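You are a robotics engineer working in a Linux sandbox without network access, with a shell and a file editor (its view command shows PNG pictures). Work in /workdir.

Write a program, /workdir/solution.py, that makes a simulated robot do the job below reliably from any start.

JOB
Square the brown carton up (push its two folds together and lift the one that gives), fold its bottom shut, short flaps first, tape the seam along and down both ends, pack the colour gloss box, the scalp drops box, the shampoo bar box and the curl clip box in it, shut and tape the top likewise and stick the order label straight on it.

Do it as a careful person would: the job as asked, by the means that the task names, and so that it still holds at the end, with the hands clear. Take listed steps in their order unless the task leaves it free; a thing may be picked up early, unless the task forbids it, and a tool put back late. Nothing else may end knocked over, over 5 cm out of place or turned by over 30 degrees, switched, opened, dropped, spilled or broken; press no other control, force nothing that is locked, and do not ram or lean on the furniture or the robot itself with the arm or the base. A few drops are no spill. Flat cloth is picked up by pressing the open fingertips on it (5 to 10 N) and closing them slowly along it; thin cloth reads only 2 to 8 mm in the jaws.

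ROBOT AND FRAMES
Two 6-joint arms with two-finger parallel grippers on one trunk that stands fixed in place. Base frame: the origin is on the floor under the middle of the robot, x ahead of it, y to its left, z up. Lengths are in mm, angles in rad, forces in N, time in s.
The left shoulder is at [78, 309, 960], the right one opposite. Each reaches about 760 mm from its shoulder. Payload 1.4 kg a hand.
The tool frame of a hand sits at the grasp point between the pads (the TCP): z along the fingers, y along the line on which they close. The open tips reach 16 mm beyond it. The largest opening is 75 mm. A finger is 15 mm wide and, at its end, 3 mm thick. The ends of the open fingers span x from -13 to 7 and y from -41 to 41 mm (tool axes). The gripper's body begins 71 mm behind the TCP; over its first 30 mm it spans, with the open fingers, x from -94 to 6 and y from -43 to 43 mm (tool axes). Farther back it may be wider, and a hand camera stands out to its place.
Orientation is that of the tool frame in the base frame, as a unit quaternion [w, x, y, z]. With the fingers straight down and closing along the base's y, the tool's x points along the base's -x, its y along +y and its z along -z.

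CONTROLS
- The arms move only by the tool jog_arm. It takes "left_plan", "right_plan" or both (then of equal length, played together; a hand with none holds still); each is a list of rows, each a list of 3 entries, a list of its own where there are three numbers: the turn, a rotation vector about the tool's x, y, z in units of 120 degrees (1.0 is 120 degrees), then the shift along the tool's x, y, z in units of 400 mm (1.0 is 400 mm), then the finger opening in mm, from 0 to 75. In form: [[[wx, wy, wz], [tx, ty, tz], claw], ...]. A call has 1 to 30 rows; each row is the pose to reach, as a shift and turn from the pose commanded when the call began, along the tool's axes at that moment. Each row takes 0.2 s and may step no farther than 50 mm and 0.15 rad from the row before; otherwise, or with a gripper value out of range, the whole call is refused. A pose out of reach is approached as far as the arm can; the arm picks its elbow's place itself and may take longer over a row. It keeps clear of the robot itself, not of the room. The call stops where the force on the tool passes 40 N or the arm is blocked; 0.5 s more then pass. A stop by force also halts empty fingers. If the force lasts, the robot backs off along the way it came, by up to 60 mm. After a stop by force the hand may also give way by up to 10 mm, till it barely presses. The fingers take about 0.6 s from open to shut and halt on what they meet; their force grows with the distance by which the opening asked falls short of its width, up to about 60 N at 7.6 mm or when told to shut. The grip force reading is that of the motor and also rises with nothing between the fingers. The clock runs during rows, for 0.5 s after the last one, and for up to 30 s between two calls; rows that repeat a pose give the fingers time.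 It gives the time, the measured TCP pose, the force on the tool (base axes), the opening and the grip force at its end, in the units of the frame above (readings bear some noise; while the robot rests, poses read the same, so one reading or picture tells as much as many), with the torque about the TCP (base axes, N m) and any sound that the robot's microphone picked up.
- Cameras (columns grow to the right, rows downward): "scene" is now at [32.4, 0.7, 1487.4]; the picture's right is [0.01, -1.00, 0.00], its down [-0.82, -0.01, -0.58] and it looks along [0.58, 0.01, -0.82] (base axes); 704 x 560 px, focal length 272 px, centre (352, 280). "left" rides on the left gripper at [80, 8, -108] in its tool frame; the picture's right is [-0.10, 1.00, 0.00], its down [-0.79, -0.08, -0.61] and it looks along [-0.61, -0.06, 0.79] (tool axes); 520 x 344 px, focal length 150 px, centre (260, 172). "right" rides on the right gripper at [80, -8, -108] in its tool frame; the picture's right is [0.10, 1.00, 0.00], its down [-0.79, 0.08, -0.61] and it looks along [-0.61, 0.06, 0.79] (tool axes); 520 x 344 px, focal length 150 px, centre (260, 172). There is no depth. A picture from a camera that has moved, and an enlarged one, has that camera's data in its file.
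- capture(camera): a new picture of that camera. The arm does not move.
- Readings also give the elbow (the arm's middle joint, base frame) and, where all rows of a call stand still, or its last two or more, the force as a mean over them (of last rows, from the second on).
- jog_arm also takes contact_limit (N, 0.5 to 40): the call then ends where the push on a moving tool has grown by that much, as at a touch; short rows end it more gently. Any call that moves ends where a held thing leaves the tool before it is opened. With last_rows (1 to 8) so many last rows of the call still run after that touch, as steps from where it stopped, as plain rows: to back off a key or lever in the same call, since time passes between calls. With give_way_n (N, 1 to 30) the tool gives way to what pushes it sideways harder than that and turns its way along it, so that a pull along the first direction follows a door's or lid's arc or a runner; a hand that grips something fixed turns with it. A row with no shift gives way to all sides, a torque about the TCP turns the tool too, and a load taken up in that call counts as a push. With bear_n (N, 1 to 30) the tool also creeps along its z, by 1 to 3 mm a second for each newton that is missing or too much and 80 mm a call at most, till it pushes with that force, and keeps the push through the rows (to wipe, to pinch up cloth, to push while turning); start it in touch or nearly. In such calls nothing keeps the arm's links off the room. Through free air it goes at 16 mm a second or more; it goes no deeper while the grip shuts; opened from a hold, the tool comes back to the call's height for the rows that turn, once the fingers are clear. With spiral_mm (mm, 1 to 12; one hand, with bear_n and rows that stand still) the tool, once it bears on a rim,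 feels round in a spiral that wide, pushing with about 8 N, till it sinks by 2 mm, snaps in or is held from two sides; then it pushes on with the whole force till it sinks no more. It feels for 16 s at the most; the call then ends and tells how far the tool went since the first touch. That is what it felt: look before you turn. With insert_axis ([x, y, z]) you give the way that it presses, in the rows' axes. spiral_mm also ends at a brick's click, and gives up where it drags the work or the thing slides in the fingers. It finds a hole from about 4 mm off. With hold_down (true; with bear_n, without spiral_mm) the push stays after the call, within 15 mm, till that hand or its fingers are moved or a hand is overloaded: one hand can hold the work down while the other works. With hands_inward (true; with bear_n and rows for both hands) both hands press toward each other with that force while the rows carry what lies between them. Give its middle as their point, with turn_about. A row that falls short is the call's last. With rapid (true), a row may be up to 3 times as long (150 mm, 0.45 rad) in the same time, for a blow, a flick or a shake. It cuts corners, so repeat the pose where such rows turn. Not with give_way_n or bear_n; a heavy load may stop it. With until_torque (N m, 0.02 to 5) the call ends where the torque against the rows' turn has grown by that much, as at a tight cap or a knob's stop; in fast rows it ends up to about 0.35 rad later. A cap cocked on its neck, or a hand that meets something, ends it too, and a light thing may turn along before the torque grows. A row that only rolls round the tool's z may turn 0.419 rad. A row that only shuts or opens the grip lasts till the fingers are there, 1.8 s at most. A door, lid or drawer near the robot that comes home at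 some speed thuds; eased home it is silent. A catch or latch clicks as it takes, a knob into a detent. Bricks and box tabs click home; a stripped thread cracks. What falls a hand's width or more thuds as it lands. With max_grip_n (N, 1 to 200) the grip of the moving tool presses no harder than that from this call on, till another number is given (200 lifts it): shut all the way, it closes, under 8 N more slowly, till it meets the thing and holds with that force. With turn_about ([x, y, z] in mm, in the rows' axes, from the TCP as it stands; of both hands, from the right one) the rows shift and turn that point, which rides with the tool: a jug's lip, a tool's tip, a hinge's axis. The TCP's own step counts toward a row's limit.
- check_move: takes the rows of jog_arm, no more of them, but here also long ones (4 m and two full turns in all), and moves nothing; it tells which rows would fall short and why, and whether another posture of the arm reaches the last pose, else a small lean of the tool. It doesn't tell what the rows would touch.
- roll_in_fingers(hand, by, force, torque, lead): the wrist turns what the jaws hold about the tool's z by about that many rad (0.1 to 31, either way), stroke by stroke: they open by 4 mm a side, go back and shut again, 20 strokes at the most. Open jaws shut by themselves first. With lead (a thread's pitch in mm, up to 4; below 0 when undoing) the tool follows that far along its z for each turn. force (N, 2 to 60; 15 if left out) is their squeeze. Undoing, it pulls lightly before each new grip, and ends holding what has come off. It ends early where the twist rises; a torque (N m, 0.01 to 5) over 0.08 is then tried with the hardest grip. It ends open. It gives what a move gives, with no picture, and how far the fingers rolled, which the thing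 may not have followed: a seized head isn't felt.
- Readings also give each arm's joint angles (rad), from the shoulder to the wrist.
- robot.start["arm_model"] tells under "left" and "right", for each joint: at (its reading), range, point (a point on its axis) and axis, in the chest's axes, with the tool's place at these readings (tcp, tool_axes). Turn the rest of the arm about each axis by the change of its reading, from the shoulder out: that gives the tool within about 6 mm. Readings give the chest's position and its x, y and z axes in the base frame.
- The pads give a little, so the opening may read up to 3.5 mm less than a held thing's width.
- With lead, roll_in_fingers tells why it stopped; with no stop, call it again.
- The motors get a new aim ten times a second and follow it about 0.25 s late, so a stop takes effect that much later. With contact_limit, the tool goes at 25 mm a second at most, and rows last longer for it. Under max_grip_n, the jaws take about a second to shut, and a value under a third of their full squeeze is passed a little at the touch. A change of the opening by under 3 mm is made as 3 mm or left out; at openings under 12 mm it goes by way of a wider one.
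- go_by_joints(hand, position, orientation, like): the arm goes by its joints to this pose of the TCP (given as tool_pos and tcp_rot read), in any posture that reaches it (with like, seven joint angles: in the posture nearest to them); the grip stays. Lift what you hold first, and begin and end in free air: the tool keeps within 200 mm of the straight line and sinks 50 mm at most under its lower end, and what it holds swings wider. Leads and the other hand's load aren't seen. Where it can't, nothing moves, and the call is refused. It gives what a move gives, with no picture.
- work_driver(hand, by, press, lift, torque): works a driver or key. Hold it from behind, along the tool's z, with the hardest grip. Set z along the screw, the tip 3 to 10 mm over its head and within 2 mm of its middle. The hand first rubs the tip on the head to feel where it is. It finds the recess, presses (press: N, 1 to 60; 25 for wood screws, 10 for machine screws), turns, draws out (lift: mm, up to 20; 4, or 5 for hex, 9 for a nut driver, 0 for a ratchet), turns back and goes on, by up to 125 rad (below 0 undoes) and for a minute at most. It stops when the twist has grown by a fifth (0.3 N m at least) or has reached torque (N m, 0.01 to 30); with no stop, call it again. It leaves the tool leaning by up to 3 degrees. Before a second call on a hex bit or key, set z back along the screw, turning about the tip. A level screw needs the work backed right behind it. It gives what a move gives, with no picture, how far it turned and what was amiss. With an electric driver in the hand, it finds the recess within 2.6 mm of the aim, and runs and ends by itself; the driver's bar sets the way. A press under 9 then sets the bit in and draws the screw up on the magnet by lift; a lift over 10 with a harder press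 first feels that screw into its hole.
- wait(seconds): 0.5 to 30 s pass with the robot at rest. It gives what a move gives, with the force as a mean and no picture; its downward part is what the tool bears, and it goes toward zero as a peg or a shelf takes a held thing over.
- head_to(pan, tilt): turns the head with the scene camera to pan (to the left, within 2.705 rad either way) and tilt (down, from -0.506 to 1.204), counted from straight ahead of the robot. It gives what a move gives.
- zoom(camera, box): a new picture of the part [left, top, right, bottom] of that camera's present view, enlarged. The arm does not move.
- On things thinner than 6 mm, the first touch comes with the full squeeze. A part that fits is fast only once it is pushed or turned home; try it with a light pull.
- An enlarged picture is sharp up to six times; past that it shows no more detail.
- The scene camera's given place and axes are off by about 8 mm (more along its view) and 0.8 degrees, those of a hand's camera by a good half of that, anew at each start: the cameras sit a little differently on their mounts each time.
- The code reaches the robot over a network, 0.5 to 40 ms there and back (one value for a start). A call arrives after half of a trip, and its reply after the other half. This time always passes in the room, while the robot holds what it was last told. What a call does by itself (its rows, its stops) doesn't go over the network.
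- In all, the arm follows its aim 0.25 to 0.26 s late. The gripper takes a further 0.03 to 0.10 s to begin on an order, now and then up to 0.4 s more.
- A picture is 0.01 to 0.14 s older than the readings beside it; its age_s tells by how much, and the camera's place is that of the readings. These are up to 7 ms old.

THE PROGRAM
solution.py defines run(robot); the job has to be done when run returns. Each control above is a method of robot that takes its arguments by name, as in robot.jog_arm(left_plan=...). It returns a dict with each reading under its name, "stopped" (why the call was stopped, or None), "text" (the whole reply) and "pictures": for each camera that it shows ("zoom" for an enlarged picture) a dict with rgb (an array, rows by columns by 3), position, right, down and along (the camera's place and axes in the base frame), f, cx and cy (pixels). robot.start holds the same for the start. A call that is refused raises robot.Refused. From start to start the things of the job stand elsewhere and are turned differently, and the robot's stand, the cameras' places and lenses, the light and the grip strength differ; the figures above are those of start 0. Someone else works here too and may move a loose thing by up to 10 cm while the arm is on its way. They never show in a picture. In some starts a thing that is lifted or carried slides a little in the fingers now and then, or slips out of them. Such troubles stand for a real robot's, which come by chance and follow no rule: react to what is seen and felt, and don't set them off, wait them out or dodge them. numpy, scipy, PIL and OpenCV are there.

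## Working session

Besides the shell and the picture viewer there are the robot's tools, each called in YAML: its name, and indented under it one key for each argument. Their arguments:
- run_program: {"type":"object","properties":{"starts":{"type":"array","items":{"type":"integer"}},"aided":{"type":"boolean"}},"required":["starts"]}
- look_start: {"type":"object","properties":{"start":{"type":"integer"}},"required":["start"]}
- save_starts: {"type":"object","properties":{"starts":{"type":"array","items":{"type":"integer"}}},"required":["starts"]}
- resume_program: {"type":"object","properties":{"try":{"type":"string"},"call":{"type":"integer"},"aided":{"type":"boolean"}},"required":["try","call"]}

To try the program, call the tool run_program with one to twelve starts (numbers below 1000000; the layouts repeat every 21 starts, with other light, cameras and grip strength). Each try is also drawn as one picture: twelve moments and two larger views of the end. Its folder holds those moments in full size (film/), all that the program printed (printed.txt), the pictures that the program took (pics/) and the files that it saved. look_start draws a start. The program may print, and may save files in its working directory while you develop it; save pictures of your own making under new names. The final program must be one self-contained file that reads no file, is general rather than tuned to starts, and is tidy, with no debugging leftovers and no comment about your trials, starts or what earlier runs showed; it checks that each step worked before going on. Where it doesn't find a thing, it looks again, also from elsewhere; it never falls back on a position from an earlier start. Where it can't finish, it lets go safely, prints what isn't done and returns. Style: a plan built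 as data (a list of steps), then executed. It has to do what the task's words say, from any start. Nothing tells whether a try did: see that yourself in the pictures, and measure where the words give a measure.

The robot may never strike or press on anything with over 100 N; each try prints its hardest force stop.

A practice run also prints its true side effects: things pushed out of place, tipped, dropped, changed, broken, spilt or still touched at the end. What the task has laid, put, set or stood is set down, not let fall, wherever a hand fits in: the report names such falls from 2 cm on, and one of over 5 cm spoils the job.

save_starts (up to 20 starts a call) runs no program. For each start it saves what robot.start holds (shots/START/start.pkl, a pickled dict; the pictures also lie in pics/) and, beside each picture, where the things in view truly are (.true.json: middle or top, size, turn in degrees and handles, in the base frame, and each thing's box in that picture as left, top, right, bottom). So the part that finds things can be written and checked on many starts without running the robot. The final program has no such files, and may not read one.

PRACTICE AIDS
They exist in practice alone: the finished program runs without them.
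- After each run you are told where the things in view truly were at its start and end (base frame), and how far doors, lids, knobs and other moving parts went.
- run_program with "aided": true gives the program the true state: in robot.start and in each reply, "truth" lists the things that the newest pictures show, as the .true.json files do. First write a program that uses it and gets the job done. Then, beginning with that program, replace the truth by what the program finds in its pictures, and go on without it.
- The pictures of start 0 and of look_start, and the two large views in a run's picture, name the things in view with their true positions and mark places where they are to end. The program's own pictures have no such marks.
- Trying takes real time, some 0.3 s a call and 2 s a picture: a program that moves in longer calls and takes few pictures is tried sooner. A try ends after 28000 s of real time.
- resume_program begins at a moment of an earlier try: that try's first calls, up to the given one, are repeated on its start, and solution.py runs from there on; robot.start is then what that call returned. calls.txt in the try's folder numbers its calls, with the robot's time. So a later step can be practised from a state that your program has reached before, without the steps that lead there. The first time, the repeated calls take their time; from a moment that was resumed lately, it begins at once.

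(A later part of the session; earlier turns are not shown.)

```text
truly, at the start (base frame, mm): brown carton middle [405.0, -169.0, 742.0], turned -85.0 degrees; colour gloss box middle [386.0, 136.0, 758.0], turned -1.0 degrees; brown carton inside top [363.0, -173.0, 818.0], turned -85.0 degrees; scalp drops box middle [468.0, 182.0, 758.0], turned -17.0 degrees; shampoo bar box middle [321.0, 13.0, 755.0], turned 166.0 degrees; curl clip box middle [482.0, 10.0, 752.0], turned -38.0 degrees; order label middle [587.0, 136.0, 815.0], turned -80.0 degrees; brown carton left bottom flap middle [319.0, -141.0, 748.0], turned to 0.0 degrees (shut 90.0, open 0.0); brown carton front bottom flap middle [319.0, -177.0, 742.0], turned to 0.0 degrees (shut 90.0, open 0.0); brown carton left wall middle [402.0, -134.0, 748.0], turned to 2.0 degrees (shut 90.0, open 0.0); brown carton back bottom flap middle [332.0, -326.0, 751.0], turned to 0.0 degrees (shut 90.0, open 0.0); brown carton back wall middle [418.0, -318.0, 751.0], turned to 178.0 degrees (shut 90.0, open 0.0); brown carton left top flap middle [484.0, -127.0, 748.0], turned to 0.0 degrees (shut 90.0, open 0.0); brown carton front top flap middle [491.0, -161.0, 742.0], turned to 0.0 degrees (shut 90.0, open 0.0); brown carton back top flap middle [504.0, -311.0, 751.0], turned to 0.0 degrees (shut 90.0, open 0.0)
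truly, at the end (base frame, mm): brown carton middle [499.0, -107.0, 790.0], turned -66.0 degrees; colour gloss box middle [394.0, -128.0, 765.0], turned -153.0 degrees; brown carton inside top [429.0, -139.0, 748.0], turned -66.0 degrees; scalp drops box middle [437.0, -87.0, 765.0], turned 23.0 degrees; shampoo bar box middle [373.0, -104.0, 798.0], turned 24.0 degrees; curl clip box middle [432.0, -77.0, 796.0], turned -155.0 degrees; order label middle [466.0, -131.0, 841.0], turned -155.0 degrees; red tape gun middle [489.0, -567.0, 769.0], turned 39.0 degrees
truly, parts that move: brown carton left bottom flap turns from 90 (shut) to 0 (open) degrees: 0 at the start, 0 to 152.1 on the way, 89.7 at the end; brown carton front bottom flap turns from 90 (shut) to 0 (open) degrees: 0 at the start, 0 to 90.3 on the way, 90 at the end; brown carton left wall turns from 90 (shut) to 0 (open) degrees: 2 at the start, 2 to 135 on the way, 87.4 at the end; brown carton back bottom flap turns from 90 (shut) to 0 (open) degrees: 0 at the start, -10.3 to 90.3 on the way, 90 at the end; brown carton back wall turns from 90 (shut) to 0 (open) degrees: 178 at the start, 45 to 178 on the way, 92.6 at the end; brown carton left top flap turns from 90 (shut) to 0 (open) degrees: 0 at the start, -3.8 to 105.3 on the way, 90 at the end; brown carton front top flap turns from 90 (shut) to 0 (open) degrees: 0 at the start, -0.9 to 90.5 on the way, 90.2 at the end; brown carton back top flap turns from 90 (shut) to 0 (open) degrees: 0 at the start, -2.3 to 90.3 on the way, 90.3 at the end
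lay the label on the carton: the label is still on the feeder
lay the label on the carton: the label is still on the feeder
lay the label on the carton: the label is still on the feeder
lay the label on the carton: the label is still on the feeder
lay the label on the carton: the label is still on the feeder
lay the label on the carton: the label is still on the feeder
Not done: lay the label on the carton; press the label down; put the tape gun back.

start 131: the program ran to its end; ended at 2975 s after 1535 calls; force stops 0; side effects: none; picture: runs/116_start131/film.png
truly, at the start (base frame, mm): colour gloss box middle [418.0, 140.0, 758.0], turned 25.0 degrees; brown carton inside top [498.0, -195.0, 818.0], turned -90.0 degrees; scalp drops box middle [589.0, 105.0, 758.0], turned -161.0 degrees; shampoo bar box middle [448.0, 21.0, 755.0], turned 2.0 degrees; curl clip box middle [545.0, -49.0, 752.0], turned -74.0 degrees; order label middle [690.0, 30.0, 815.0], turned -90.0 degrees; brown carton left bottom flap middle [458.0, -160.0, 748.0], turned to 0.0 degrees (shut 90.0, open 0.0); brown carton front bottom flap middle [454.0, -195.0, 742.0], turned to 0.0 degrees (shut 90.0, open 0.0); brown carton back bottom flap middle [454.0, -345.0, 751.0], turned to 0.0 degrees (shut 90.0, open 0.0); brown carton left wall middle [540.0, -160.0, 748.0], turned to 2.0 degrees (shut 90.0, open 0.0); brown carton back wall middle [540.0, -345.0, 751.0], turned to 178.0 degrees (shut 90.0, open 0.0); brown carton left top flap middle [622.0, -160.0, 748.0], turned to 0.0 degrees (shut 90.0, open 0.0); brown carton front top flap middle [626.0, -195.0, 742.0], turned to 0.0 degrees (shut 90.0, open 0.0); brown carton back top flap middle [626.0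, -345.0, 751.0], turned to 0.0 degrees (shut 90.0, open 0.0)
truly, at the end (base frame, mm): brown carton middle [508.0, -113.0, 790.0], turned -73.0 degrees; colour gloss box middle [394.0, -109.0, 765.0], turned -163.0 degrees; brown carton inside top [434.0, -135.0, 748.0], turned -73.0 degrees; scalp drops box middle [446.0, -86.0, 765.0], turned 17.0 degrees; shampoo bar box middle [381.0, -90.0, 798.0], turned -163.0 degrees; curl clip box middle [445.0, -73.0, 796.0], turned 16.0 degrees; order label middle [468.0, -133.0, 840.0], turned -163.0 degrees; red tape gun middle [552.0, -584.0, 769.0], turned 8.0 degrees; brown carton right wall middle [467.0, -245.0, 790.0], turned to 87.4 degrees (shut 90.0, open 0.0); brown carton right top flap middle [455.0, -209.0, 832.0], turned to 93.2 degrees (shut 90.0, open 0.0)
truly, parts that move: brown carton left bottom flap turns from 90 (shut) to 0 (open) degrees: 0 at the start, -0.5 to 156 on the way, 89.7 at the end; brown carton front bottom flap turns from 90 (shut) to 0 (open) degrees: 0 at the start, -0.8 to 90.4 on the way, 90 at the end; brown carton back bottom flap turns from 90 (shut) to 0 (open) degrees: 0 at the start, -9.1 to 90.4 on the way, 90 at the end; brown carton left wall turns from 90 (shut) to 0 (open) degrees: 2 at the start, 2 to 134.8 on the way, 87.4 at the end; brown carton back wall turns from 90 (shut) to 0 (open) degrees: 178 at the start, 45.2 to 178 on the way, 92.6 at the end; brown carton left top flap turns from 90 (shut) to 0 (open) degrees: 0 at the start, -3.5 to 105.3 on the way, 90 at the end; brown carton front top flap turns from 90 (shut) to 0 (open) degrees: 0 at the start, -1.9 to 90.5 on the way, 90.3 at the end; brown carton back top flap turns from 90 (shut) to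 0 (open) degrees: 0 at the start, -2 to 90.3 on the way, 90.2 at the end
make room for the carton: the fingers do not get round the shampoo bar box
The carton is packed, taped and labelled.

start 132: the program ran to its end; ended at 3565 s after 1883 calls; force stops 1, the hardest at 40 N; side effects: none; picture: runs/116_start132/film.png
truly, at the start (base frame, mm): brown carton middle [493.0, -239.0, 742.0], turned -95.0 degrees; colour gloss box middle [466.0, 107.0, 758.0], turned 167.0 degrees; brown carton inside top [451.0, -236.0, 818.0], turned -95.0 degrees; scalp drops box middle [386.0, 150.0, 758.0], turned -171.0 degrees; shampoo bar box middle [567.0, 94.0, 755.0], turned 136.0 degrees; curl clip box middle [550.0, -59.0, 752.0], turned -37.0 degrees; order label middle [712.0, 76.0, 815.0], turned -123.0 degrees; brown carton front bottom flap middle [407.0, -233.0, 742.0], turned to 0.0 degrees (shut 90.0, open 0.0); brown carton left bottom flap middle [414.0, -198.0, 748.0], turned to 0.0 degrees (shut 90.0, open 0.0); brown carton back bottom flap middle [395.0, -382.0, 751.0], turned to 0.0 degrees (shut 90.0, open 0.0); brown carton left wall middle [496.0, -204.0, 748.0], turned to 2.0 degrees (shut 90.0, open 0.0); brown carton back wall middle [481.0, -389.0, 751.0], turned to 178.0 degrees (shut 90.0, open 0.0); brown carton left top flap middle [578.0, -211.0, 748.0], turned to 0.0 degrees (shut 90.0, open 0.0); brown carton front top flap middle [579.0, -246.0, 742.0], turned to 0.0 degrees (shut 90.0, open 0.0); brown carton back top flap middle [567.0, -396.0, 751.0], turned to 0.0 degrees (shut 90.0, open 0.0)
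truly, at the end (base frame, mm): brown carton middle [522.0, -107.0, 790.0], turned -74.0 degrees; colour gloss box middle [408.0, -99.0, 765.0], turned 16.0 degrees; brown carton inside top [448.0, -128.0, 748.0], turned -74.0 degrees; scalp drops box middle [463.0, -90.0, 765.0], turned 15.0 degrees; shampoo bar box middle [399.0, -84.0, 798.0], turned -166.0 degrees; curl clip box middle [461.0, -69.0, 796.0], turned 14.0 degrees; order label middle [483.0, -126.0, 840.0], turned -165.0 degrees; red tape gun middle [586.0, -610.0, 769.0], turned 17.0 degrees; brown carton right wall middle [480.0, -239.0, 790.0], turned to 87.4 degrees (shut 90.0, open 0.0); brown carton right top flap middle [468.0, -203.0, 834.0], turned to 90.0 degrees (shut 90.0, open 0.0)
truly, parts that move: brown carton front bottom flap turns from 90 (shut) to 0 (open) degrees: 0 at the start, -2 to 90.4 on the way, 90 at the end; brown carton left bottom flap turns from 90 (shut) to 0 (open) degrees: 0 at the start, 0 to 156.5 on the way, 89.7 at the end; brown carton back bottom flap turns from 90 (shut) to 0 (open) degrees: 0 at the start, -9.1 to 90.4 on the way, 90 at the end; brown carton left wall turns from 90 (shut) to 0 (open) degrees: 2 at the start, 2 to 135 on the way, 87.4 at the end; brown carton back wall turns from 90 (shut) to 0 (open) degrees: 178 at the start, 45 to 178 on the way, 92.6 at the end; brown carton left top flap turns from 90 (shut) to 0 (open) degrees: 0 at the start, -7.2 to 105.2 on the way, 89.9 at the end; brown carton front top flap turns from 90 (shut) to 0 (open) degrees: 0 at the start, -1.5 to 90.3 on the way, 90.3 at the end; brown carton back top flap turns from 90 (shut) to 0 (open) degrees: 0 at the start, -3.7 to 90.3 on the way, 90.2 at the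 end
look the table over: the leaflet is not to be seen
look the table over: the leaflet is not to be seen
look the table over: the leaflet is not to be seen
look the table over: the leaflet is not to be seen
make room for the carton: the shampoo bar box is no longer where it was
tape the bottom over one end: the fingers do not get round the tape gun
tape the top over one end: the tape does not lie along the seam
The carton is packed, taped and labelled.
```

```bash
cd /workdir; grep -n -i "leaflet" src/*.py; cat src/78_label.py; ls runs/116_start123/pics | wc -l; ls runs/116_start123/pics | head -100 | tr '\n' ' '
```

```text
src/45_fit.py:250:    "leaflet": Kind((193, 420, 265), white, 0.6, yaws=range(-30, 31, 3), shown=[EASEL], tinted=[block((-45, 0, -125), (110, 430, 2))],
src/60_job.py:175:        if found is not None and clearance(kind.parts(found), [job.things["leaflet"]]) > -25:
src/60_job.py:221:    The farther a fit is from what is known, the better it has to be; one that reaches into the leaflet is none.
src/60_job.py:230:        fits = [(carton, score) for carton, score in fits if score > 0.39 and clearance(carton.solids(), [job.things["leaflet"]]) > -25]
src/62_survey.py:67:    note("leaflet", ((near + 300, far - 70), (right + 200, left - 200)))


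# ---------------------------------------------------------------- labelling

PINCH, TACK = vec(-42, 23, 0), vec(36, 0, 0)
PITCHES = (0, 10, 20, 30)


def label_holds():
    """The ways to take the label by its faces, at a corner that stands off the feeder."""
    axes = [(side, frame(heading(-side * slant), y=up * EZ)) for side, slant, up in product((1, -1), (0, 15, 30, 45, 60), (1, -1))]
    return [Hold(PINCH * (1, side, 1) - R @ vec(-3, 0, TIP), R, 0, 28) for side, R in axes]


def pitched(label, pitch):
    """The label as it would point if it did not bend, with the held end pitched down so much."""
    axes = label.axes @ rot(EY, pitch)
    return Solid(label.at(PINCH[0], 0, 0) - PINCH[0] * axes[:, 0], axes, label.size)


def label_places(carton, hold):
    """The label along the seam on either long flap, with the held corner at the carton's edge."""
    ways = unit(level(carton.along)) * [[1], [-1]]
    return [Solid(on_seam(carton, 0, 0.5) + 36 * np.sign(hold.p[1]) * np.cross(EZ, x), frame(EZ, x=x), vec(*KINDS[LABEL].size)) for x in ways]


def laying(hold, place, pitch):
    """The waypoints that bring the label down to this place, backward, so that its drooping end trails."""
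    way = hold.on(pitched(place, pitch), 0)
    return [way.moved(ahead * place.axes[:, 0] + above * EZ) for ahead, above in ((15 + pitch, 65 + pitch), (5 + pitch / 2, 30 + pitch / 2), (0, 6))]


def plan_pressing(job, hand, points, beside, solids, lean=48):
    """The tool axes with which a hand presses on these points, clear of the other hand at this waypoint; and the ease."""
    def stations(h, R):
        return [(touching(point, -EZ, R, 9), solids) if h == hand else (beside, TRUNK) for point in points[:4:3] + points[-4::3]]

    R, ease = job.aim(stations, {hand: downward(lean), OTHER[hand]: [beside.R]})
    return R.get(hand), ease


def best_laying(job, hand, hold, carton):
    """The label's place on this carton and its pitch with which this hold lays it most easily, for the other hand to tack it; and the ease."""
    solids = job.solids("carton", LABEL) + carton.solids()

    def checks(option):
        ways = laying(hold, *option)
        yield from job.body.eases(hand, [(way.moved(2 * EZ), solids) for way in ways], True)
        yield plan_pressing(job, OTHER[hand], [option[0].at(*TACK)], ways[-1], solids, 12)[1]

    return best_of([(pitch / 150, (place, pitch)) for place in label_places(carton, hold) for pitch in PITCHES], checks)


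def plan_labelling(job):
    """The hand, its hold and pitch at the feeder, and where the carton is to stand; and the ease."""
    label, start, around = job.things[LABEL], job.carton, job.solids("carton", LABEL)
    stands = [(0, start)] + [(0.05 + abs(twist) / 400, start.placed(*job.work_spot, start.yaw + twist)) for twist in (20, 40, 60)]

    def checks(option):
        hand, hold, pitch, there = option
        pick = hold.on(pitched(label, pitch))
        yield from job.body.eases(hand, [(way, around + there.solids()) for way in (pick, pick.moved(-45 * unit(level(pick.R[:, 2]))))], True)
        yield best_laying(job, hand, hold, there)[1]

    return best_of([(cost + pitch / 150, (hand, hold, pitch, there)) for hand, hold, pitch, (cost, there) in product(SIDE, label_holds(), PITCHES, stands)], checks)


def take_label(job):
    body, label = job.body, find(job, LABEL)
    hand, hold, pitch, there = feasible(plan_labelling(job), "take the label")
    log('LABEL', hand, np.sign(hold.p[1]), 'slant', round(azimuth(hold.R[:,2])), 'cam', round(azimuth(hold.R[:,0])), 'pitch', pitch)
    bring(job, there.centre[:2], there.yaw, 30)
    pick = hold.on(pitched(label, pitch))
    job.travel(exact=1, **{hand: pick.moved(-45 * unit(level(pick.R[:, 2])))})
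    body.move(**{hand: pick}, step=10, exact=2, tag='round')
    body.move(**{hand: Way(grip=0.0)}, hold=6, tag='shut')
    body.move(**{hand: [Way(pick.p + label.axes @ shift) for shift in (vec(-20, 0, 30), vec(-50, 0, 110))]}, step=6, tag='peel')
    job.held = Held(LABEL, hand, hold, label, Solid(pick.p, pick.R, ZERO).local(pitched(label, pitch)))
    body.arms[hand].load = load_of(LABEL, job.held.seat)
    del job.things[LABEL]


def check_feeder(job, hand, label):
    """See that the label's place on the feeder is no longer white, as far as the arms leave it open to view."""
    picture = job.eyes.look("scene", label.centre, 300)
    points = np.array([[label.at(*point) for point in grid((-45, 46, 10), (-28, 29, 8), (0, 1))]])
    log('   feeder', sample(white(picture) * ~picture.hidden, picture.pixels(points)).mean())
    if sample(white(picture) * ~picture.hidden, picture.pixels(points)).mean() > 0.5:
        job.body.arms[hand].load, job.held, job.things[LABEL] = Load(), None, label
        raise Failed("the label is still on the feeder")


def label_on_carton(job, near, sure):
    """The label as the head sees it on the carton near this place; None if it is not there."""
    kind = replace(KINDS[LABEL], foot=near.centre[2], sure=sure)
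    found = kind.confirm(place_of(near), [job.eyes.look("scene", near.centre, 300)], [])
    log('   label', near.centre, round(near.yaw, 1), found, truth_of(job, LABEL), truth_of(job, 'brown carton'))
    return None if found is None else kind.at(*found)


def press_on(job, hand, points):
    """Press on one point after the other, and stay on the last."""
    R = feasible(plan_pressing(job, hand, points, job.body.arms[OTHER[hand]].goal, job.solids()), "press the label down")
    job.travel(**{hand: touching(points[0], -EZ, R, -35)})
    job.body.move(**{hand: touching(points[0], -EZ, R, -8)}, exact=2, tag='near')
    job.body.move(**{hand: [touching(point, -EZ, R, push) for point in points for push in (-8, 0, 9, 9, 9, 0, -8)][:-2]}, hold=2, tag='pressed')


def straighten(job, goal, pitch):
    """Shift and turn the hand that holds the label over the carton till the label shows where it should be."""
    aim = goal
    for _ in range(3):
        seen = label_on_carton(job, goal.moved(2 * EZ), 0.6)
        if seen is None or abs(goal.local(seen).centre[1]) < 4 and abs(goal.local(seen).yaw) < 2:
            return
        aim = aim.moved(-goal.local(seen).centre[1] * goal.axes[:, 1], -goal.local(seen).yaw)
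        job.body.move(**{job.held.hand: laying(job.held.hold, aim, pitch)[-1]}, step=3, turn=2, exact=2)


def lay_label(job):
    """Lay the label on the carton and let go while the other hand tacks it down. Once it touches, it must not be lifted: the carton would come along."""
    measure(job)
    if not job.held:
        take_label(job)
    body, hand, hold, origin = job.body, job.held.hand, job.held.hold, job.held.origin
    arm, (goal, pitch) = body.arms[hand], feasible(best_laying(job, hand, hold, job.carton), "lay the label")
    log('   lay pitch', pitch)
    job.travel(exact=1, **{hand: laying(hold, goal, pitch)[0]})
    check_feeder(job, hand, origin)
    with suppress(Failed):
        body.move(**{hand: laying(hold, goal, pitch)[1:]}, step=5, exact=2, tag='laid')
        arm.load = Load()
        straighten(job, goal, pitch)
        press_on(job, OTHER[hand], [goal.at(*TACK)])
    job.held, job.things[LABEL] = None, goal
    body.move(**{hand: Way(arm.goal.p + 4 * EZ, grip=12.0)}, hold=3)
    body.move(**{hand: arm.goal.moved(45 * (EZ / 4 - arm.goal.R[:, 2]))}, step=5, tag='out')
    body.move(**{OTHER[hand]: body.arms[OTHER[hand]].goal.moved(35 * EZ, ZERO)}, step=12)
    job.park()
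    check_feeder(job, hand, origin)


def press_label(job):
    """Press the label down all over, from the tacked end on."""
    carton, label = measure(job), label_on_carton(job, job.things[LABEL], 0.7)
    if label is None:
        raise Failed("the label is not on the carton")
    points = [label.at(along, (-1)**k * aside, 0) for k, along in enumerate(range(48, -49, -16)) for aside in (-27, -9, 9, 27)]
    hand = max(SIDE, key=lambda hand: plan_pressing(job, hand, points, job.body.arms[OTHER[hand]].goal, job.solids())[1])
    press_on(job, hand, points)
    job.body.move(**{hand: job.body.arms[hand].goal.moved(35 * EZ, ZERO)}, step=12)
    job.park()
    carton, label = measure(job), label_on_carton(job, label, 0.7)
    if label is None or abs(wrap(label.yaw - carton.yaw, 180)) > 6:
        raise Failed("the label is not straight on the carton")
306
000_left.json 000_left.png 000_right.json 000_right.png 000_scene.json 000_scene.png 006_scene.json 006_scene.png 007_zoom.json 007_zoom.png 008_zoom.json 008_zoom.png 009_zoom.json 009_zoom.png 014_left.json 014_left.png 019_left.json 019_left.png 024_left.json 024_left.png 029_left.json 029_left.png 034_left.json 034_left.png 040_left.json 040_left.png 045_left.json 045_left.png 051_left.json 051_left.png 056_left.json 056_left.png 061_left.json 061_left.png 070_right.json 070_right.png 075_right.json 075_right.png 082_right.json 082_right.png 088_right.json 088_right.png 094_right.json 094_right.png 099_right.json 099_right.png 104_right.json 104_right.png 109_right.json 109_right.png 114_right.json 114_right.png 118_right.json 118_right.png 122_scene.json 122_scene.png 138_scene.json 138_scene.png 139_zoom.json 139_zoom.png 140_zoom.json 140_zoom.png 141_zoom.json 141_zoom.png 145_left.json 145_left.png 150_left.json 150_left.png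 154_left.json 154_left.png 159_left.json 159_left.png 163_left.json 163_left.png 169_left.json 169_left.png 173_left.json 173_left.png 179_left.json 179_left.png 183_left.json 183_left.png 188_left.json 188_left.png 195_right.json 195_right.png 200_right.json 200_right.png 205_right.json 205_right.png 211_right.json 211_right.png 215_right.json 215_right.png 220_right.json 220_right.png 224_right.json 224_right.png 228_right.json 228_right.png 
```

```bash
cd /workdir && cat src/45_fit.py; sed -n '/^def clear_picture/,$p' src/62_survey.py
```

```text
# ---------------------------------------------------------------- finding things in pictures

def ramp(value, low, high):
    return np.clip((value - low) / (high - low), 0, 1).astype(np.float32)


def hued(hue, spread, vivid, washed=None):
    """Tells for each pixel, from 0 to 1, how well it has this hue and at least this saturation.

    Where strong light washes a pale colour out, the second saturation will do; if that is 0, so will white.
    """
    def tint(picture):
        h, s, v = picture.hsv
        glare = ramp(v, 0.96, 0.985) * (washed is not None)
        needed = vivid + glare * (max(washed or 0, 0.04) - vivid)
        coloured = ramp(np.abs(wrap(h - hue)), spread + 4, spread - 4) * ramp(s / needed, 0.6, 1) * ramp(v, 0.1, 0.2)
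        return np.maximum(coloured, (washed == 0) * glare * ramp(s, 0.04, 0.02))
    return tint


def cardboard(picture):
    """Board is yellower and lighter than the other browns in view."""
    h, s, v = picture.hsv
    brown = hued(31, 19, 0.25)(picture) * ramp(s, 0.75, 0.65)
    shade = h + 12 * np.log(v + 0.02)
    middle = np.percentile(shade[brown > 0.5], (20, 97)).mean() if (brown > 0.5).any() else 0
    return brown * ramp(shade, middle - 5, middle + 5)


def white(picture):
    _, s, v = picture.hsv
    return ramp(s, 0.25, 0.15) * ramp(v, 0.45, 0.6)


def round_about(place, reach):
    return np.column_stack([place[:2] - reach, place[:2] + reach])


def spots(picture, tint, parts, area, yaws):
    """Places on the table (x, y, yaw), the best first, where these parts, given about the origin,
    would cover what has this tint and leave bare what is round them."""
    height = np.mean([part.centre[2] for part in parts])
    eye = picture.p - vec(*np.mean(area, 1), 0)
    radius = max(np.linalg.norm(part.corners() - height * EZ, axis=1).max() for part in parts) * 1.4
    cell = max(3.0, radius / 60)
    half = int(radius / cell) + 6
    grid = np.stack(np.meshgrid(*(np.arange(low - half * cell, high + half * cell, cell) for low, high in area), [height], indexing="ij"), -1)[:, :, 0]
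    pixels = picture.pixels(grid)
    plan = sample(tint(picture) * ~picture.hidden, pixels) * ((pixels >= 0) & (pixels < picture.size)).all(-1) * (picture.depth(grid) > 1)
    rays = 3 * np.stack(np.meshgrid(*[cell * np.arange(-half, half + 1)] * 2, [height], indexing="ij"), -1).reshape(-1, 3) - 2 * eye
    matches = []
    for yaw in yaws:
        inside = np.any([part.hides(eye @ rot(EZ, yaw), rays @ rot(EZ, yaw)) for part in parts], 0).reshape(2 * half + 1, -1)
        ring = ndimage.binary_dilation(inside, iterations=5) & ~inside
        matches.append(cv2.filter2D(plan, -1, inside / inside.sum() - ring / ring.sum())[half:-half, half:-half])
    match, turn, grid = np.max(matches, 0), np.argmax(matches, 0), grid[half:-half, half:-half, :2]
    enough, places = max(0.6 * match.max(), 0.12), []
    while match.max() >= enough and len(places) < 6:
        best = np.unravel_index(match.argmax(), match.shape)
        places.append(vec(*grid[best], yaws[turn[best]]))
        match[np.linalg.norm(grid - grid[best], axis=-1) < 80] = 0
    return places


def edge_marks(picture, solids, others, spacing):
    """Pieces of the solids' edges that are open to the camera: each one's solid, its middle in that solid's axes and in space, and its run."""
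    marks = []
    for k, solid in enumerate(solids):
        for a, b in solid.edges(picture.p):
            count = int(norm(b - a) / spacing + 0.7)
            middles = [a + (i + 0.5) / count * (b - a) for i in range(count)]
            marks += [(k, *middle, *solid.at(*middle), *(solid.axes @ (b - a) / count)) for middle in middles]
    marks = np.array(marks).reshape(-1, 10)
    marks = marks[(picture.depth(marks[:, 4:7]) > 40) & ~np.any([solid.hides(picture.p, marks[:, 4:7]) for solid in solids + others], 0)]
    return marks[:, 0].astype(int), *np.split(marks[:, 1:], 3, axis=1)


def edge_like(contrast):
    return contrast**2 / (contrast**2 + 0.08**2)


def edge_maps(picture):
    """For twelve directions, by how much more each pixel looks like an edge that runs so than like one across it."""
    (by_row, by_column), blur = np.gradient(picture.tones, axis=(0, 1)), max(picture.f / 140, 2)
    maps = np.array([edge_like(2 * np.linalg.norm(by_row * cos(a) - by_column * sin(a), axis=2)) for a in range(0, 180, 15)], np.float32)
    maps = np.array([cv2.GaussianBlur(cv2.dilate(plane, np.ones((int(blur) | 1,) * 2)), (0, 0), blur / 2) for plane in maps - np.roll(maps, 6, axis=0)])
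    return np.pad(((maps - 0.12) * ~picture.hidden)[:, 1:-1, 1:-1], ((0, 0), (1, 1), (1, 1)))


def sweep(picture, maps, solids, others, middle, reach, twists):
    """The shift (x, y) of up to reach and the twist about middle with which the solids' edges best lie on the picture's."""
    _, _, points, runs = edge_marks(picture, solids, others, 16)
    shifts, found = np.array(grid((-reach, reach + 1, 6), (-reach, reach + 1, 6), (0, 1))), []
    stride = 1 + len(points) * len(shifts) // 2_000_000
    for twist in twists:
        at, run = middle + (points[::stride] - middle) @ rot(EZ, twist).T, runs[::stride] @ rot(EZ, twist).T
        ways = np.arctan2(*(picture.pixels(at + run) - picture.pixels(at)).T[::-1]) * 12 / np.pi
        *across, depth = np.float32((at - picture.p) @ picture.R).T[:, :, None] + np.float32(shifts @ picture.R).T[:, None]
        column, row = (np.clip(c + 0.5 + picture.f * v / np.maximum(depth, 1), 0, size - 1).astype(int)
                       for v, c, size in zip(across, picture.c.tolist(), picture.size.tolist()))
        scores = maps[ways.round().astype(int)[:, None] % 12, row, column].sum(0)
        found.append((scores.max(), vec(*shifts[scores.argmax(), :2], twist)))
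    return max(found, key=lambda pair: pair[0])[1]


class Tracing:
    """The edges of some solids that a picture should show, and how much like an edge it looks across each, within so many mm."""

    def __init__(self, picture, solids, others, tint, reach):
        self.picture = picture
        scale = picture.f / max(picture.depth(np.mean([solid.centre for solid in solids], 0)), 80)
        owner, local, points, runs = edge_marks(picture, solids, others, max(4.0, 6 / scale))
        at, run = picture.pixels(points), picture.pixels(points + runs / 2) - picture.pixels(points - runs / 2)
        length = np.linalg.norm(run, axis=1)
        column, row = np.clip(at, 0, picture.size - 1).astype(int).T
        shown = (length > 1.5) & ((at > 3) & (at < picture.size - 4)).all(1) & ~picture.hidden[row, column]
        self.owner, self.local, self.at, self.run = owner[shown], local[shown], at[shown], run[shown]
        self.normal = (run[shown] / length[shown, None]) @ [(0, 1), (-1, 0)]
        self.span = int(reach * scale) + 3
        self.profiles = self.across(solids, tint, max(0.6, scale * reach / 12)) if shown.any() else np.zeros((0, 2 * self.span + 1))

    def points(self, solids):
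        centres, axes = (np.array([getattr(solid, k) for solid in solids])[self.owner] for k in ("centre", "axes"))
        return centres + np.einsum("nij,nj->ni", axes, self.local)

    def across(self, solids, tint, blur):
        picture = self.picture
        lines = self.at[:, None] + np.arange(-self.span - 1, self.span + 2)[:, None] * self.normal[:, None]

        def read(image):
            return np.mean([sample(image, lines + f * self.run[:, None]) for f in (-0.6, -0.3, 0, 0.3, 0.6)], 0)

        tones = read(picture.tones)
        contrast = np.linalg.norm(tones[:, 2:] - tones[:, :-2], axis=2)
        profiles = edge_like(contrast) * (0.6 + 0.4 * contrast / ndimage.maximum_filter1d(contrast + 1e-6, 7, axis=1))
        if tint is not None:
            beside = [picture.beyond(self.at + side * 2 * self.normal) for side in (1, -1)]
            inward = np.subtract(*(np.any([solid.hides(picture.p, rays) for solid in solids], 0).astype(float) for rays in beside))
            step = ndimage.gaussian_filter1d(read(tint(picture))[:, 1:-1], 1.5 * blur + 0.5, axis=1, order=1) * 2.5 * (1.5 * blur + 0.5)
            profiles = profiles + inward[:, None] * step
        return ndimage.gaussian_filter1d(profiles, blur, axis=1)

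    def offsets(self, solids):
        """How far, in pixels, the edges of these solids lie from the marked ones."""
        return ((self.picture.pixels(self.points(solids)) - self.at) * self.normal).sum(1)

    def scores(self, offsets):
        place = np.clip(offsets + self.span, 0, 2 * self.span - 1e-6)
        low, rows = place.astype(int), np.arange(len(self.owner))
        return self.profiles[rows, low] * (1 - place + low) + self.profiles[rows, low + 1] * (place - low)


def fit(shape, guess, doubt, pictures, others=(), tint=None, reaches=(30, 10, 4)):
    """The values, within some of their doubt of the guess, for which the edges of shape's solids lie on edges in the pictures.

    It also gives how well they then do, about 0.2 where there is nothing and over 0.5 where the thing is.
    """
    rng, x, doubt = np.random.default_rng(0), np.zeros(len(guess)), vec(*doubt)
    for reach in reaches:
        tracings = [Tracing(picture, shape(guess + x * doubt), list(others), tint, reach) for picture in pictures]
        nudged = [shape(guess + (x + 0.01 * step) * doubt) for step in np.eye(len(x))]
        slopes = [np.array([tracing.offsets(solids) / 0.01 for solids in nudged]) for tracing in tracings]
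        spread = np.minimum(1.5, 0.6 / (np.hstack([np.abs(slope) / tracing.span for slope, tracing in zip(slopes, tracings)]).max(1, initial=1e-6)))
        best = np.zeros(len(x))
        for size in np.geomspace(1, 0.04, 22):
            trials = best + size * spread * rng.normal(size=(160, len(x))) * (rng.random((160, len(x))) < rng.random((160, 1))**2 + 1 / len(x))
            trials[0] = best
            score = sum(tracing.scores(trials @ slope).sum(1) for slope, tracing in zip(slopes, tracings))
            best = trials[np.argmax(score - 0.5 * ((x + trials)**2).sum(1))]
        x = x + best
    scores = np.concatenate([tracing.scores(best @ slope) for slope, tracing in zip(slopes, tracings)])
    return guess + x * doubt, float(scores.sum() / (len(scores) + 10))


def block(centre, size, kind=Solid, axes=np.eye(3)):
    return kind(vec(*centre), axes, vec(*size))


@dataclass
class Kind:
    """What a thing looks like, and how well its edges must fit for it to count as seen.

    Its parts are given in its own axes: those that show, those that have its tint, and those that take room.
    """
    size: tuple
    tint: callable = None
    sure: float = 0.8
    foot: float = TABLE
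    yaws: range = range(-90, 90, 5)
    shown: list = None
    tinted: list = None
    bulk: list = None

    def __post_init__(self):
        self.shown = self.shown or [block(ZERO, self.size)]
        self.tinted, self.bulk = self.tinted or self.shown, self.bulk or self.shown

    def at(self, x, y, yaw, rise=0.0):
        return standing(x, y, self.foot + rise, yaw, self.size)

    def parts(self, place):
        return [self.at(*place).bears(part) for part in self.shown]

    def guesses(self, area, picture):
        """Places in the area where it may be; each is tried again by itself, as the camera sees it from there."""
        parts = [self.at(0, 0, 0).bears(part) for part in self.tinted]
        return [again for place in spots(picture, self.tint, parts, area, self.yaws)
                for again in spots(picture, self.tint, parts, round_about(place, 30), self.yaws)[:1]]

    def confirm(self, place, pictures, others):
        """Its place (x, y, yaw, and if given its rise) near this one, as the pictures show it; None if it is not there."""
        place, score = fit(self.parts, place, (6, 6, 3, 4)[:len(place)], pictures, others, self.tint, (14, 7, 3))
        log('   confirm', place, round(score, 2))
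        return place if score > self.sure else None

    def leads(self, area, pictures, others):
        """Batches of places where it may be, the likeliest first: by its tint, by its edges alone, and by its tint in the other pictures."""
        first, middle = pictures[0], vec(*np.mean(area, 1), 0)
        guesses = self.guesses(area, first)
        yield guesses
        yield [place + vec(0, 0, turn * self.yaws.step) for place in guesses[:2] for turn in (-12, -6, 6, 12, 18)]
        yield [middle + sweep(first, edge_maps(first), self.parts(middle), others, middle, int(np.ptp(area, axis=1).mean() / 2), self.yaws)]
        yield from (self.guesses(area, picture) for picture in pictures[1::2])

    def seek(self, area, pictures, others):
        """Its place in this area; None if it is not there."""
        reach = np.clip(max(self.size) / 6, 20, 60)
        for starts in self.leads(area, pictures, others):
            rough = [fit(self.parts, place, (reach / 2, reach / 2, 2 * self.yaws.step), pictures[:1] + pictures[1::3], others, self.tint, (reach, reach / 3, 6))
                     for place in starts]
            found = self.confirm(max(rough, key=lambda pair: pair[1])[0], pictures, others) if rough else None
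            if found is not None:
                return found
        return None


FLAT = Carton(ZERO, np.column_stack([EY, EZ, EX]), 2.0)
FLAT_KIND = Kind((LENGTH, WIDTH, 0), cardboard, 0.5, 0.0, range(45, 136, 5), FLAT.placed(0, 0, 0).solids())
GUN_RED = [block((-90, -17.5, -1), (128, 25, 22)), block(ROLL + 24 * EZ, (75, 75, 1), Drum)]
EASEL = block((-29, 0, 0), (2, 420, 297), axes=rot(EY, 27))
KINDS = {
    **{name: Kind(size, hued(*tint)) for (name, size), tint in zip(BOXES.items(), ((264, 18, 0.3), (145, 28, 0.14), (56, 11, 0.35, 0.1), (322, 27, 0.17, 0)))},
    GUN: Kind((307, 125, 58), hued(0, 12, 0.45), 0.68, yaws=range(-180, 180, 5), tinted=GUN_RED,
              shown=GUN_RED + [block(ROLL, (107, 107, 48), Drum), block(ROLLER, (24, 24, 54), Drum), block(ROLL + 26 * EZ, (28, 28, 5), Drum)],
              bulk=[block((-90, -17.5, -4), (128, 25, 40)), block(ROLL, (100, 100, 58)), block((110, -35, 0), (87, 55, 58))]),
    LABEL: Kind((114, 76, 0.8), white, 0.9, TABLE + 74.6),
    "label feeder": Kind((118, 120, 75)),
    "leaflet": Kind((193, 420, 265), white, 0.6, yaws=range(-30, 31, 3), shown=[EASEL], tinted=[block((-45, 0, -125), (110, 430, 2))],
                    bulk=[replace(EASEL, size=vec(8, 420, 297)), block((67, 0, 0), (60, 420, 265))]),
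    "table": Kind((700, 1200, 25), hued(27, 13, 0.38), 0.45, TABLE - 25, range(-2, 3))}


def kind_for(name, thing):
    """A box looks as its present size has it, whichever face it lies on."""
    return Kind(tuple(thing.size), KINDS[name].tint) if name in BOXES else KINDS[name]


def bulk_of(name, thing):
    return [thing.bears(part) for part in kind_for(name, thing).bulk]
```

```bash
cd /workdir && cat src/62_survey.py; cat dev/sh.py; cat dev/imp.py; ls runs/116_start130/pics | grep png | tail -22 | tr '\n' ' '; ls runs/116_start130/pics | grep png | sort -n | tail -26 | tr '\n' ' '; python3 dev/sh.py 116_start123 2 6 7 8 9 122 138
```

```text
# ---------------------------------------------------------------- the first look round

# Joint angles that show the table from many sides and tell each joint's error from the others', well above what lies there.
POSTURES = {
    "left": [(-0.17, 1.2, 0.63, 1.24, 0.41, 0.94), (0.65, 0.6, 0.86, 1.3, 1.88, 1.24), (1.05, 0.82, 0.94, 1.23, 2.56, 1.65),
             (0.08, 0.31, 2.66, -1.27, 0.78, 1.67), (0.52, -0.03, 2.76, -1.2, 1.46, 1.48), (-0.1, 0.48, 2.34, -1.15, 0.32, -1.11),
             (0.19, 0.12, 2.8, -1.2, 0.72, -1.73), (1.13, 0.95, 1.13, 1.23, 2.78, -0.91), (1.05, 0.77, 1.2, 1.23, 2.18, -0.58),
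             (0.29, 0.54, 1.44, 1.2, 1.06, -1.67)],
    "right": [(-0.62, 0.75, 1.43, 1.29, 0.66, 0.88), (-0.55, 0.41, 2.07, 1.02, 0.35, 1.37), (0.73, 0.9, 0.85, 1.14, 2.18, 0.29),
              (0.76, 0.84, 0.61, 0.91, 2.85, 1.85), (-0.04, 0.09, 2.51, -1.25, 0.61, 1.37), (0.81, -0.22, 2.81, -1.15, 2.08, 0.88),
              (0.24, -0.02, 2.81, -1.29, 2.4, -0.73), (1.11, 0.28, 2.61, -0.99, 2.8, -1.69), (0.72, 0.55, 1.76, 1.19, 2.91, -1.71),
              (0.11, 0.36, 1.23, 1.32, 1.51, -1.21)]}
IN_FRONT = ((250, 850), (-500, 450))
UNSEEN = TRUNK + [standing(800, 0, 0, 0, (1150, 2000, 835)), standing(800, -250, 0, 0, (440, 700, 1030))]


def look_round(job):
    """Take pictures from the head and from both hands, and learn the robot's own errors from them."""
    body, eyes = job.body, job.eyes

    def shot(picture):
        arm = body.arms.get(picture.camera)
        return picture, arm and arm.reading, landmarks(picture)

    body.travel(UNSEEN, **PARKED)
    eyes.turn_head(-0.15, 0.95)
    shots = [shot(eyes.look("scene", vec(*spot), 620)) for spot in ((720, -230, 860), (560, 100, 770), (500, -420, 760))]
    for hand, postures in POSTURES.items():
        for q in postures:
            body.travel(UNSEEN, **{hand: Way(*body.arms[hand].pose(q))})
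            shots.append(shot(eyes.look(hand)))
        body.travel(UNSEEN, **{hand: PARKED[hand]})
    return calibrate(eyes, shots)


def set_level(job, pictures):
    """The pictures do not tell how high the robot stands, but the height at which the things on the table then show does."""
    rises = []
    for kind in (FLAT_KIND, *(KINDS[name] for name in BOXES)):
        for place in kind.guesses(IN_FRONT, pictures[0])[:1]:
            place, score = fit(kind.parts, np.r_[place, 0], (8, 8, 5, 8), pictures, [], kind.tint, (30, 10, 4))
            rises += [place[3]] * (score > kind.sure)
    if len(rises) < 2:
        raise Failed("the things of the job are not to be seen")
    log('rises', np.array(rises))
    drop = np.median(rises) * EZ
    job.eyes.correct({**job.eyes.mounts, "scene": (job.eyes.mounts["scene"][0] - drop @ job.eyes.whole["scene"].R, job.eyes.mounts["scene"][1])},
                     {hand: (arm.zero, arm.shift - drop) for hand, arm in job.body.arms.items()})
    return [replace(picture, p=picture.p - drop) for picture in pictures]


def survey(job):
    pictures = look_round(job)
    pictures = set_level(job, [job.eyes.look("scene")] + pictures)

    def seek(name, kind, area):
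        place = kind.seek(area, pictures, [])
        if place is None:
            raise Failed(f"the {name} is not to be seen")
        return place

    def note(name, area):
        job.things[name] = KINDS[name].at(*seek(name, KINDS[name], area))

    note("table", ((500, 850), (-420, 50)))
    (near, far), (right, left) = job.top()
    note("leaflet", ((near + 300, far - 70), (right + 200, left - 200)))
    for name in (LABEL, GUN, *BOXES):
        note(name, job.top())
    job.carton = job.carton.placed(*seek("carton", FLAT_KIND, job.top(40)))
    job.things["label feeder"] = KINDS["label feeder"].at(*job.things[LABEL].at(26, 0, 0)[:2], job.things[LABEL].yaw)
import sys,numpy as np,cv2
from PIL import Image
run,cols=sys.argv[1],int(sys.argv[2]); import glob
ims=[]
for n in sys.argv[3:]:
    f=glob.glob(f'/workdir/runs/{run}/pics/{n}_*.png')[0] if '/' not in n else glob.glob(f'/workdir/runs/{n}*.png')[0]
    im=np.array(Image.open(f).convert('RGB')); w=1500//cols; im=cv2.resize(im,(w,int(w*im.shape[0]/im.shape[1])),interpolation=cv2.INTER_AREA)
    cv2.putText(im,n,(4,16),0,.55,(0,255,255),2); ims.append(im)
h=max(i.shape[0] for i in ims); W=np.zeros((h*((len(ims)+cols-1)//cols),w*cols,3),np.uint8)
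for k,i in enumerate(ims): W[k//cols*h:k//cols*h+i.shape[0],k%cols*w:(k%cols+1)*w]=i
Image.fromarray(W).save('/workdir/v/a.png')
import sys,types
M=types.ModuleType('s'); sys.modules['s']=M; exec(compile(open('/workdir/solution.py').read(),'solution.py','exec'),M.__dict__)
775_zoom.png 781_zoom.png 794_left.png 814_zoom.png 818_zoom.png 819_zoom.png 825_zoom.png 838_left.png 859_zoom.png 860_zoom.png 873_zoom.png 876_zoom.png 883_zoom.png 895_left.png 916_zoom.png 921_zoom.png 932_zoom.png 939_zoom.png 959_zoom.png 966_zoom.png 991_zoom.png 995_zoom.png 1329_zoom.png 1339_zoom.png 1340_zoom.png 1354_zoom.png 1358_zoom.png 1372_zoom.png 1383_zoom.png 1384_zoom.png 1398_zoom.png 1402_zoom.png 1416_zoom.png 1426_zoom.png 1427_zoom.png 1441_zoom.png 1445_zoom.png 1460_zoom.png 1470_zoom.png 1471_zoom.png 1485_zoom.png 1488_zoom.png 1502_zoom.png 1512_zoom.png 1513_zoom.png 1527_zoom.png 1531_zoom.png 1545_zoom.png Traceback (most recent call last):
  File "/workdir/dev/sh.py", line 6, in <module>
    f=glob.glob(f'/workdir/runs/{run}/pics/{n}_*.png')[0] if '/' not in n else glob.glob(f'/workdir/runs/{n}*.png')[0]
      ~~~~~~~~~~~~~~~~~~~~~~~~~~~~~~~~~~~~~~~~~~~~~~~~^^^
IndexError: list index out of range
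```

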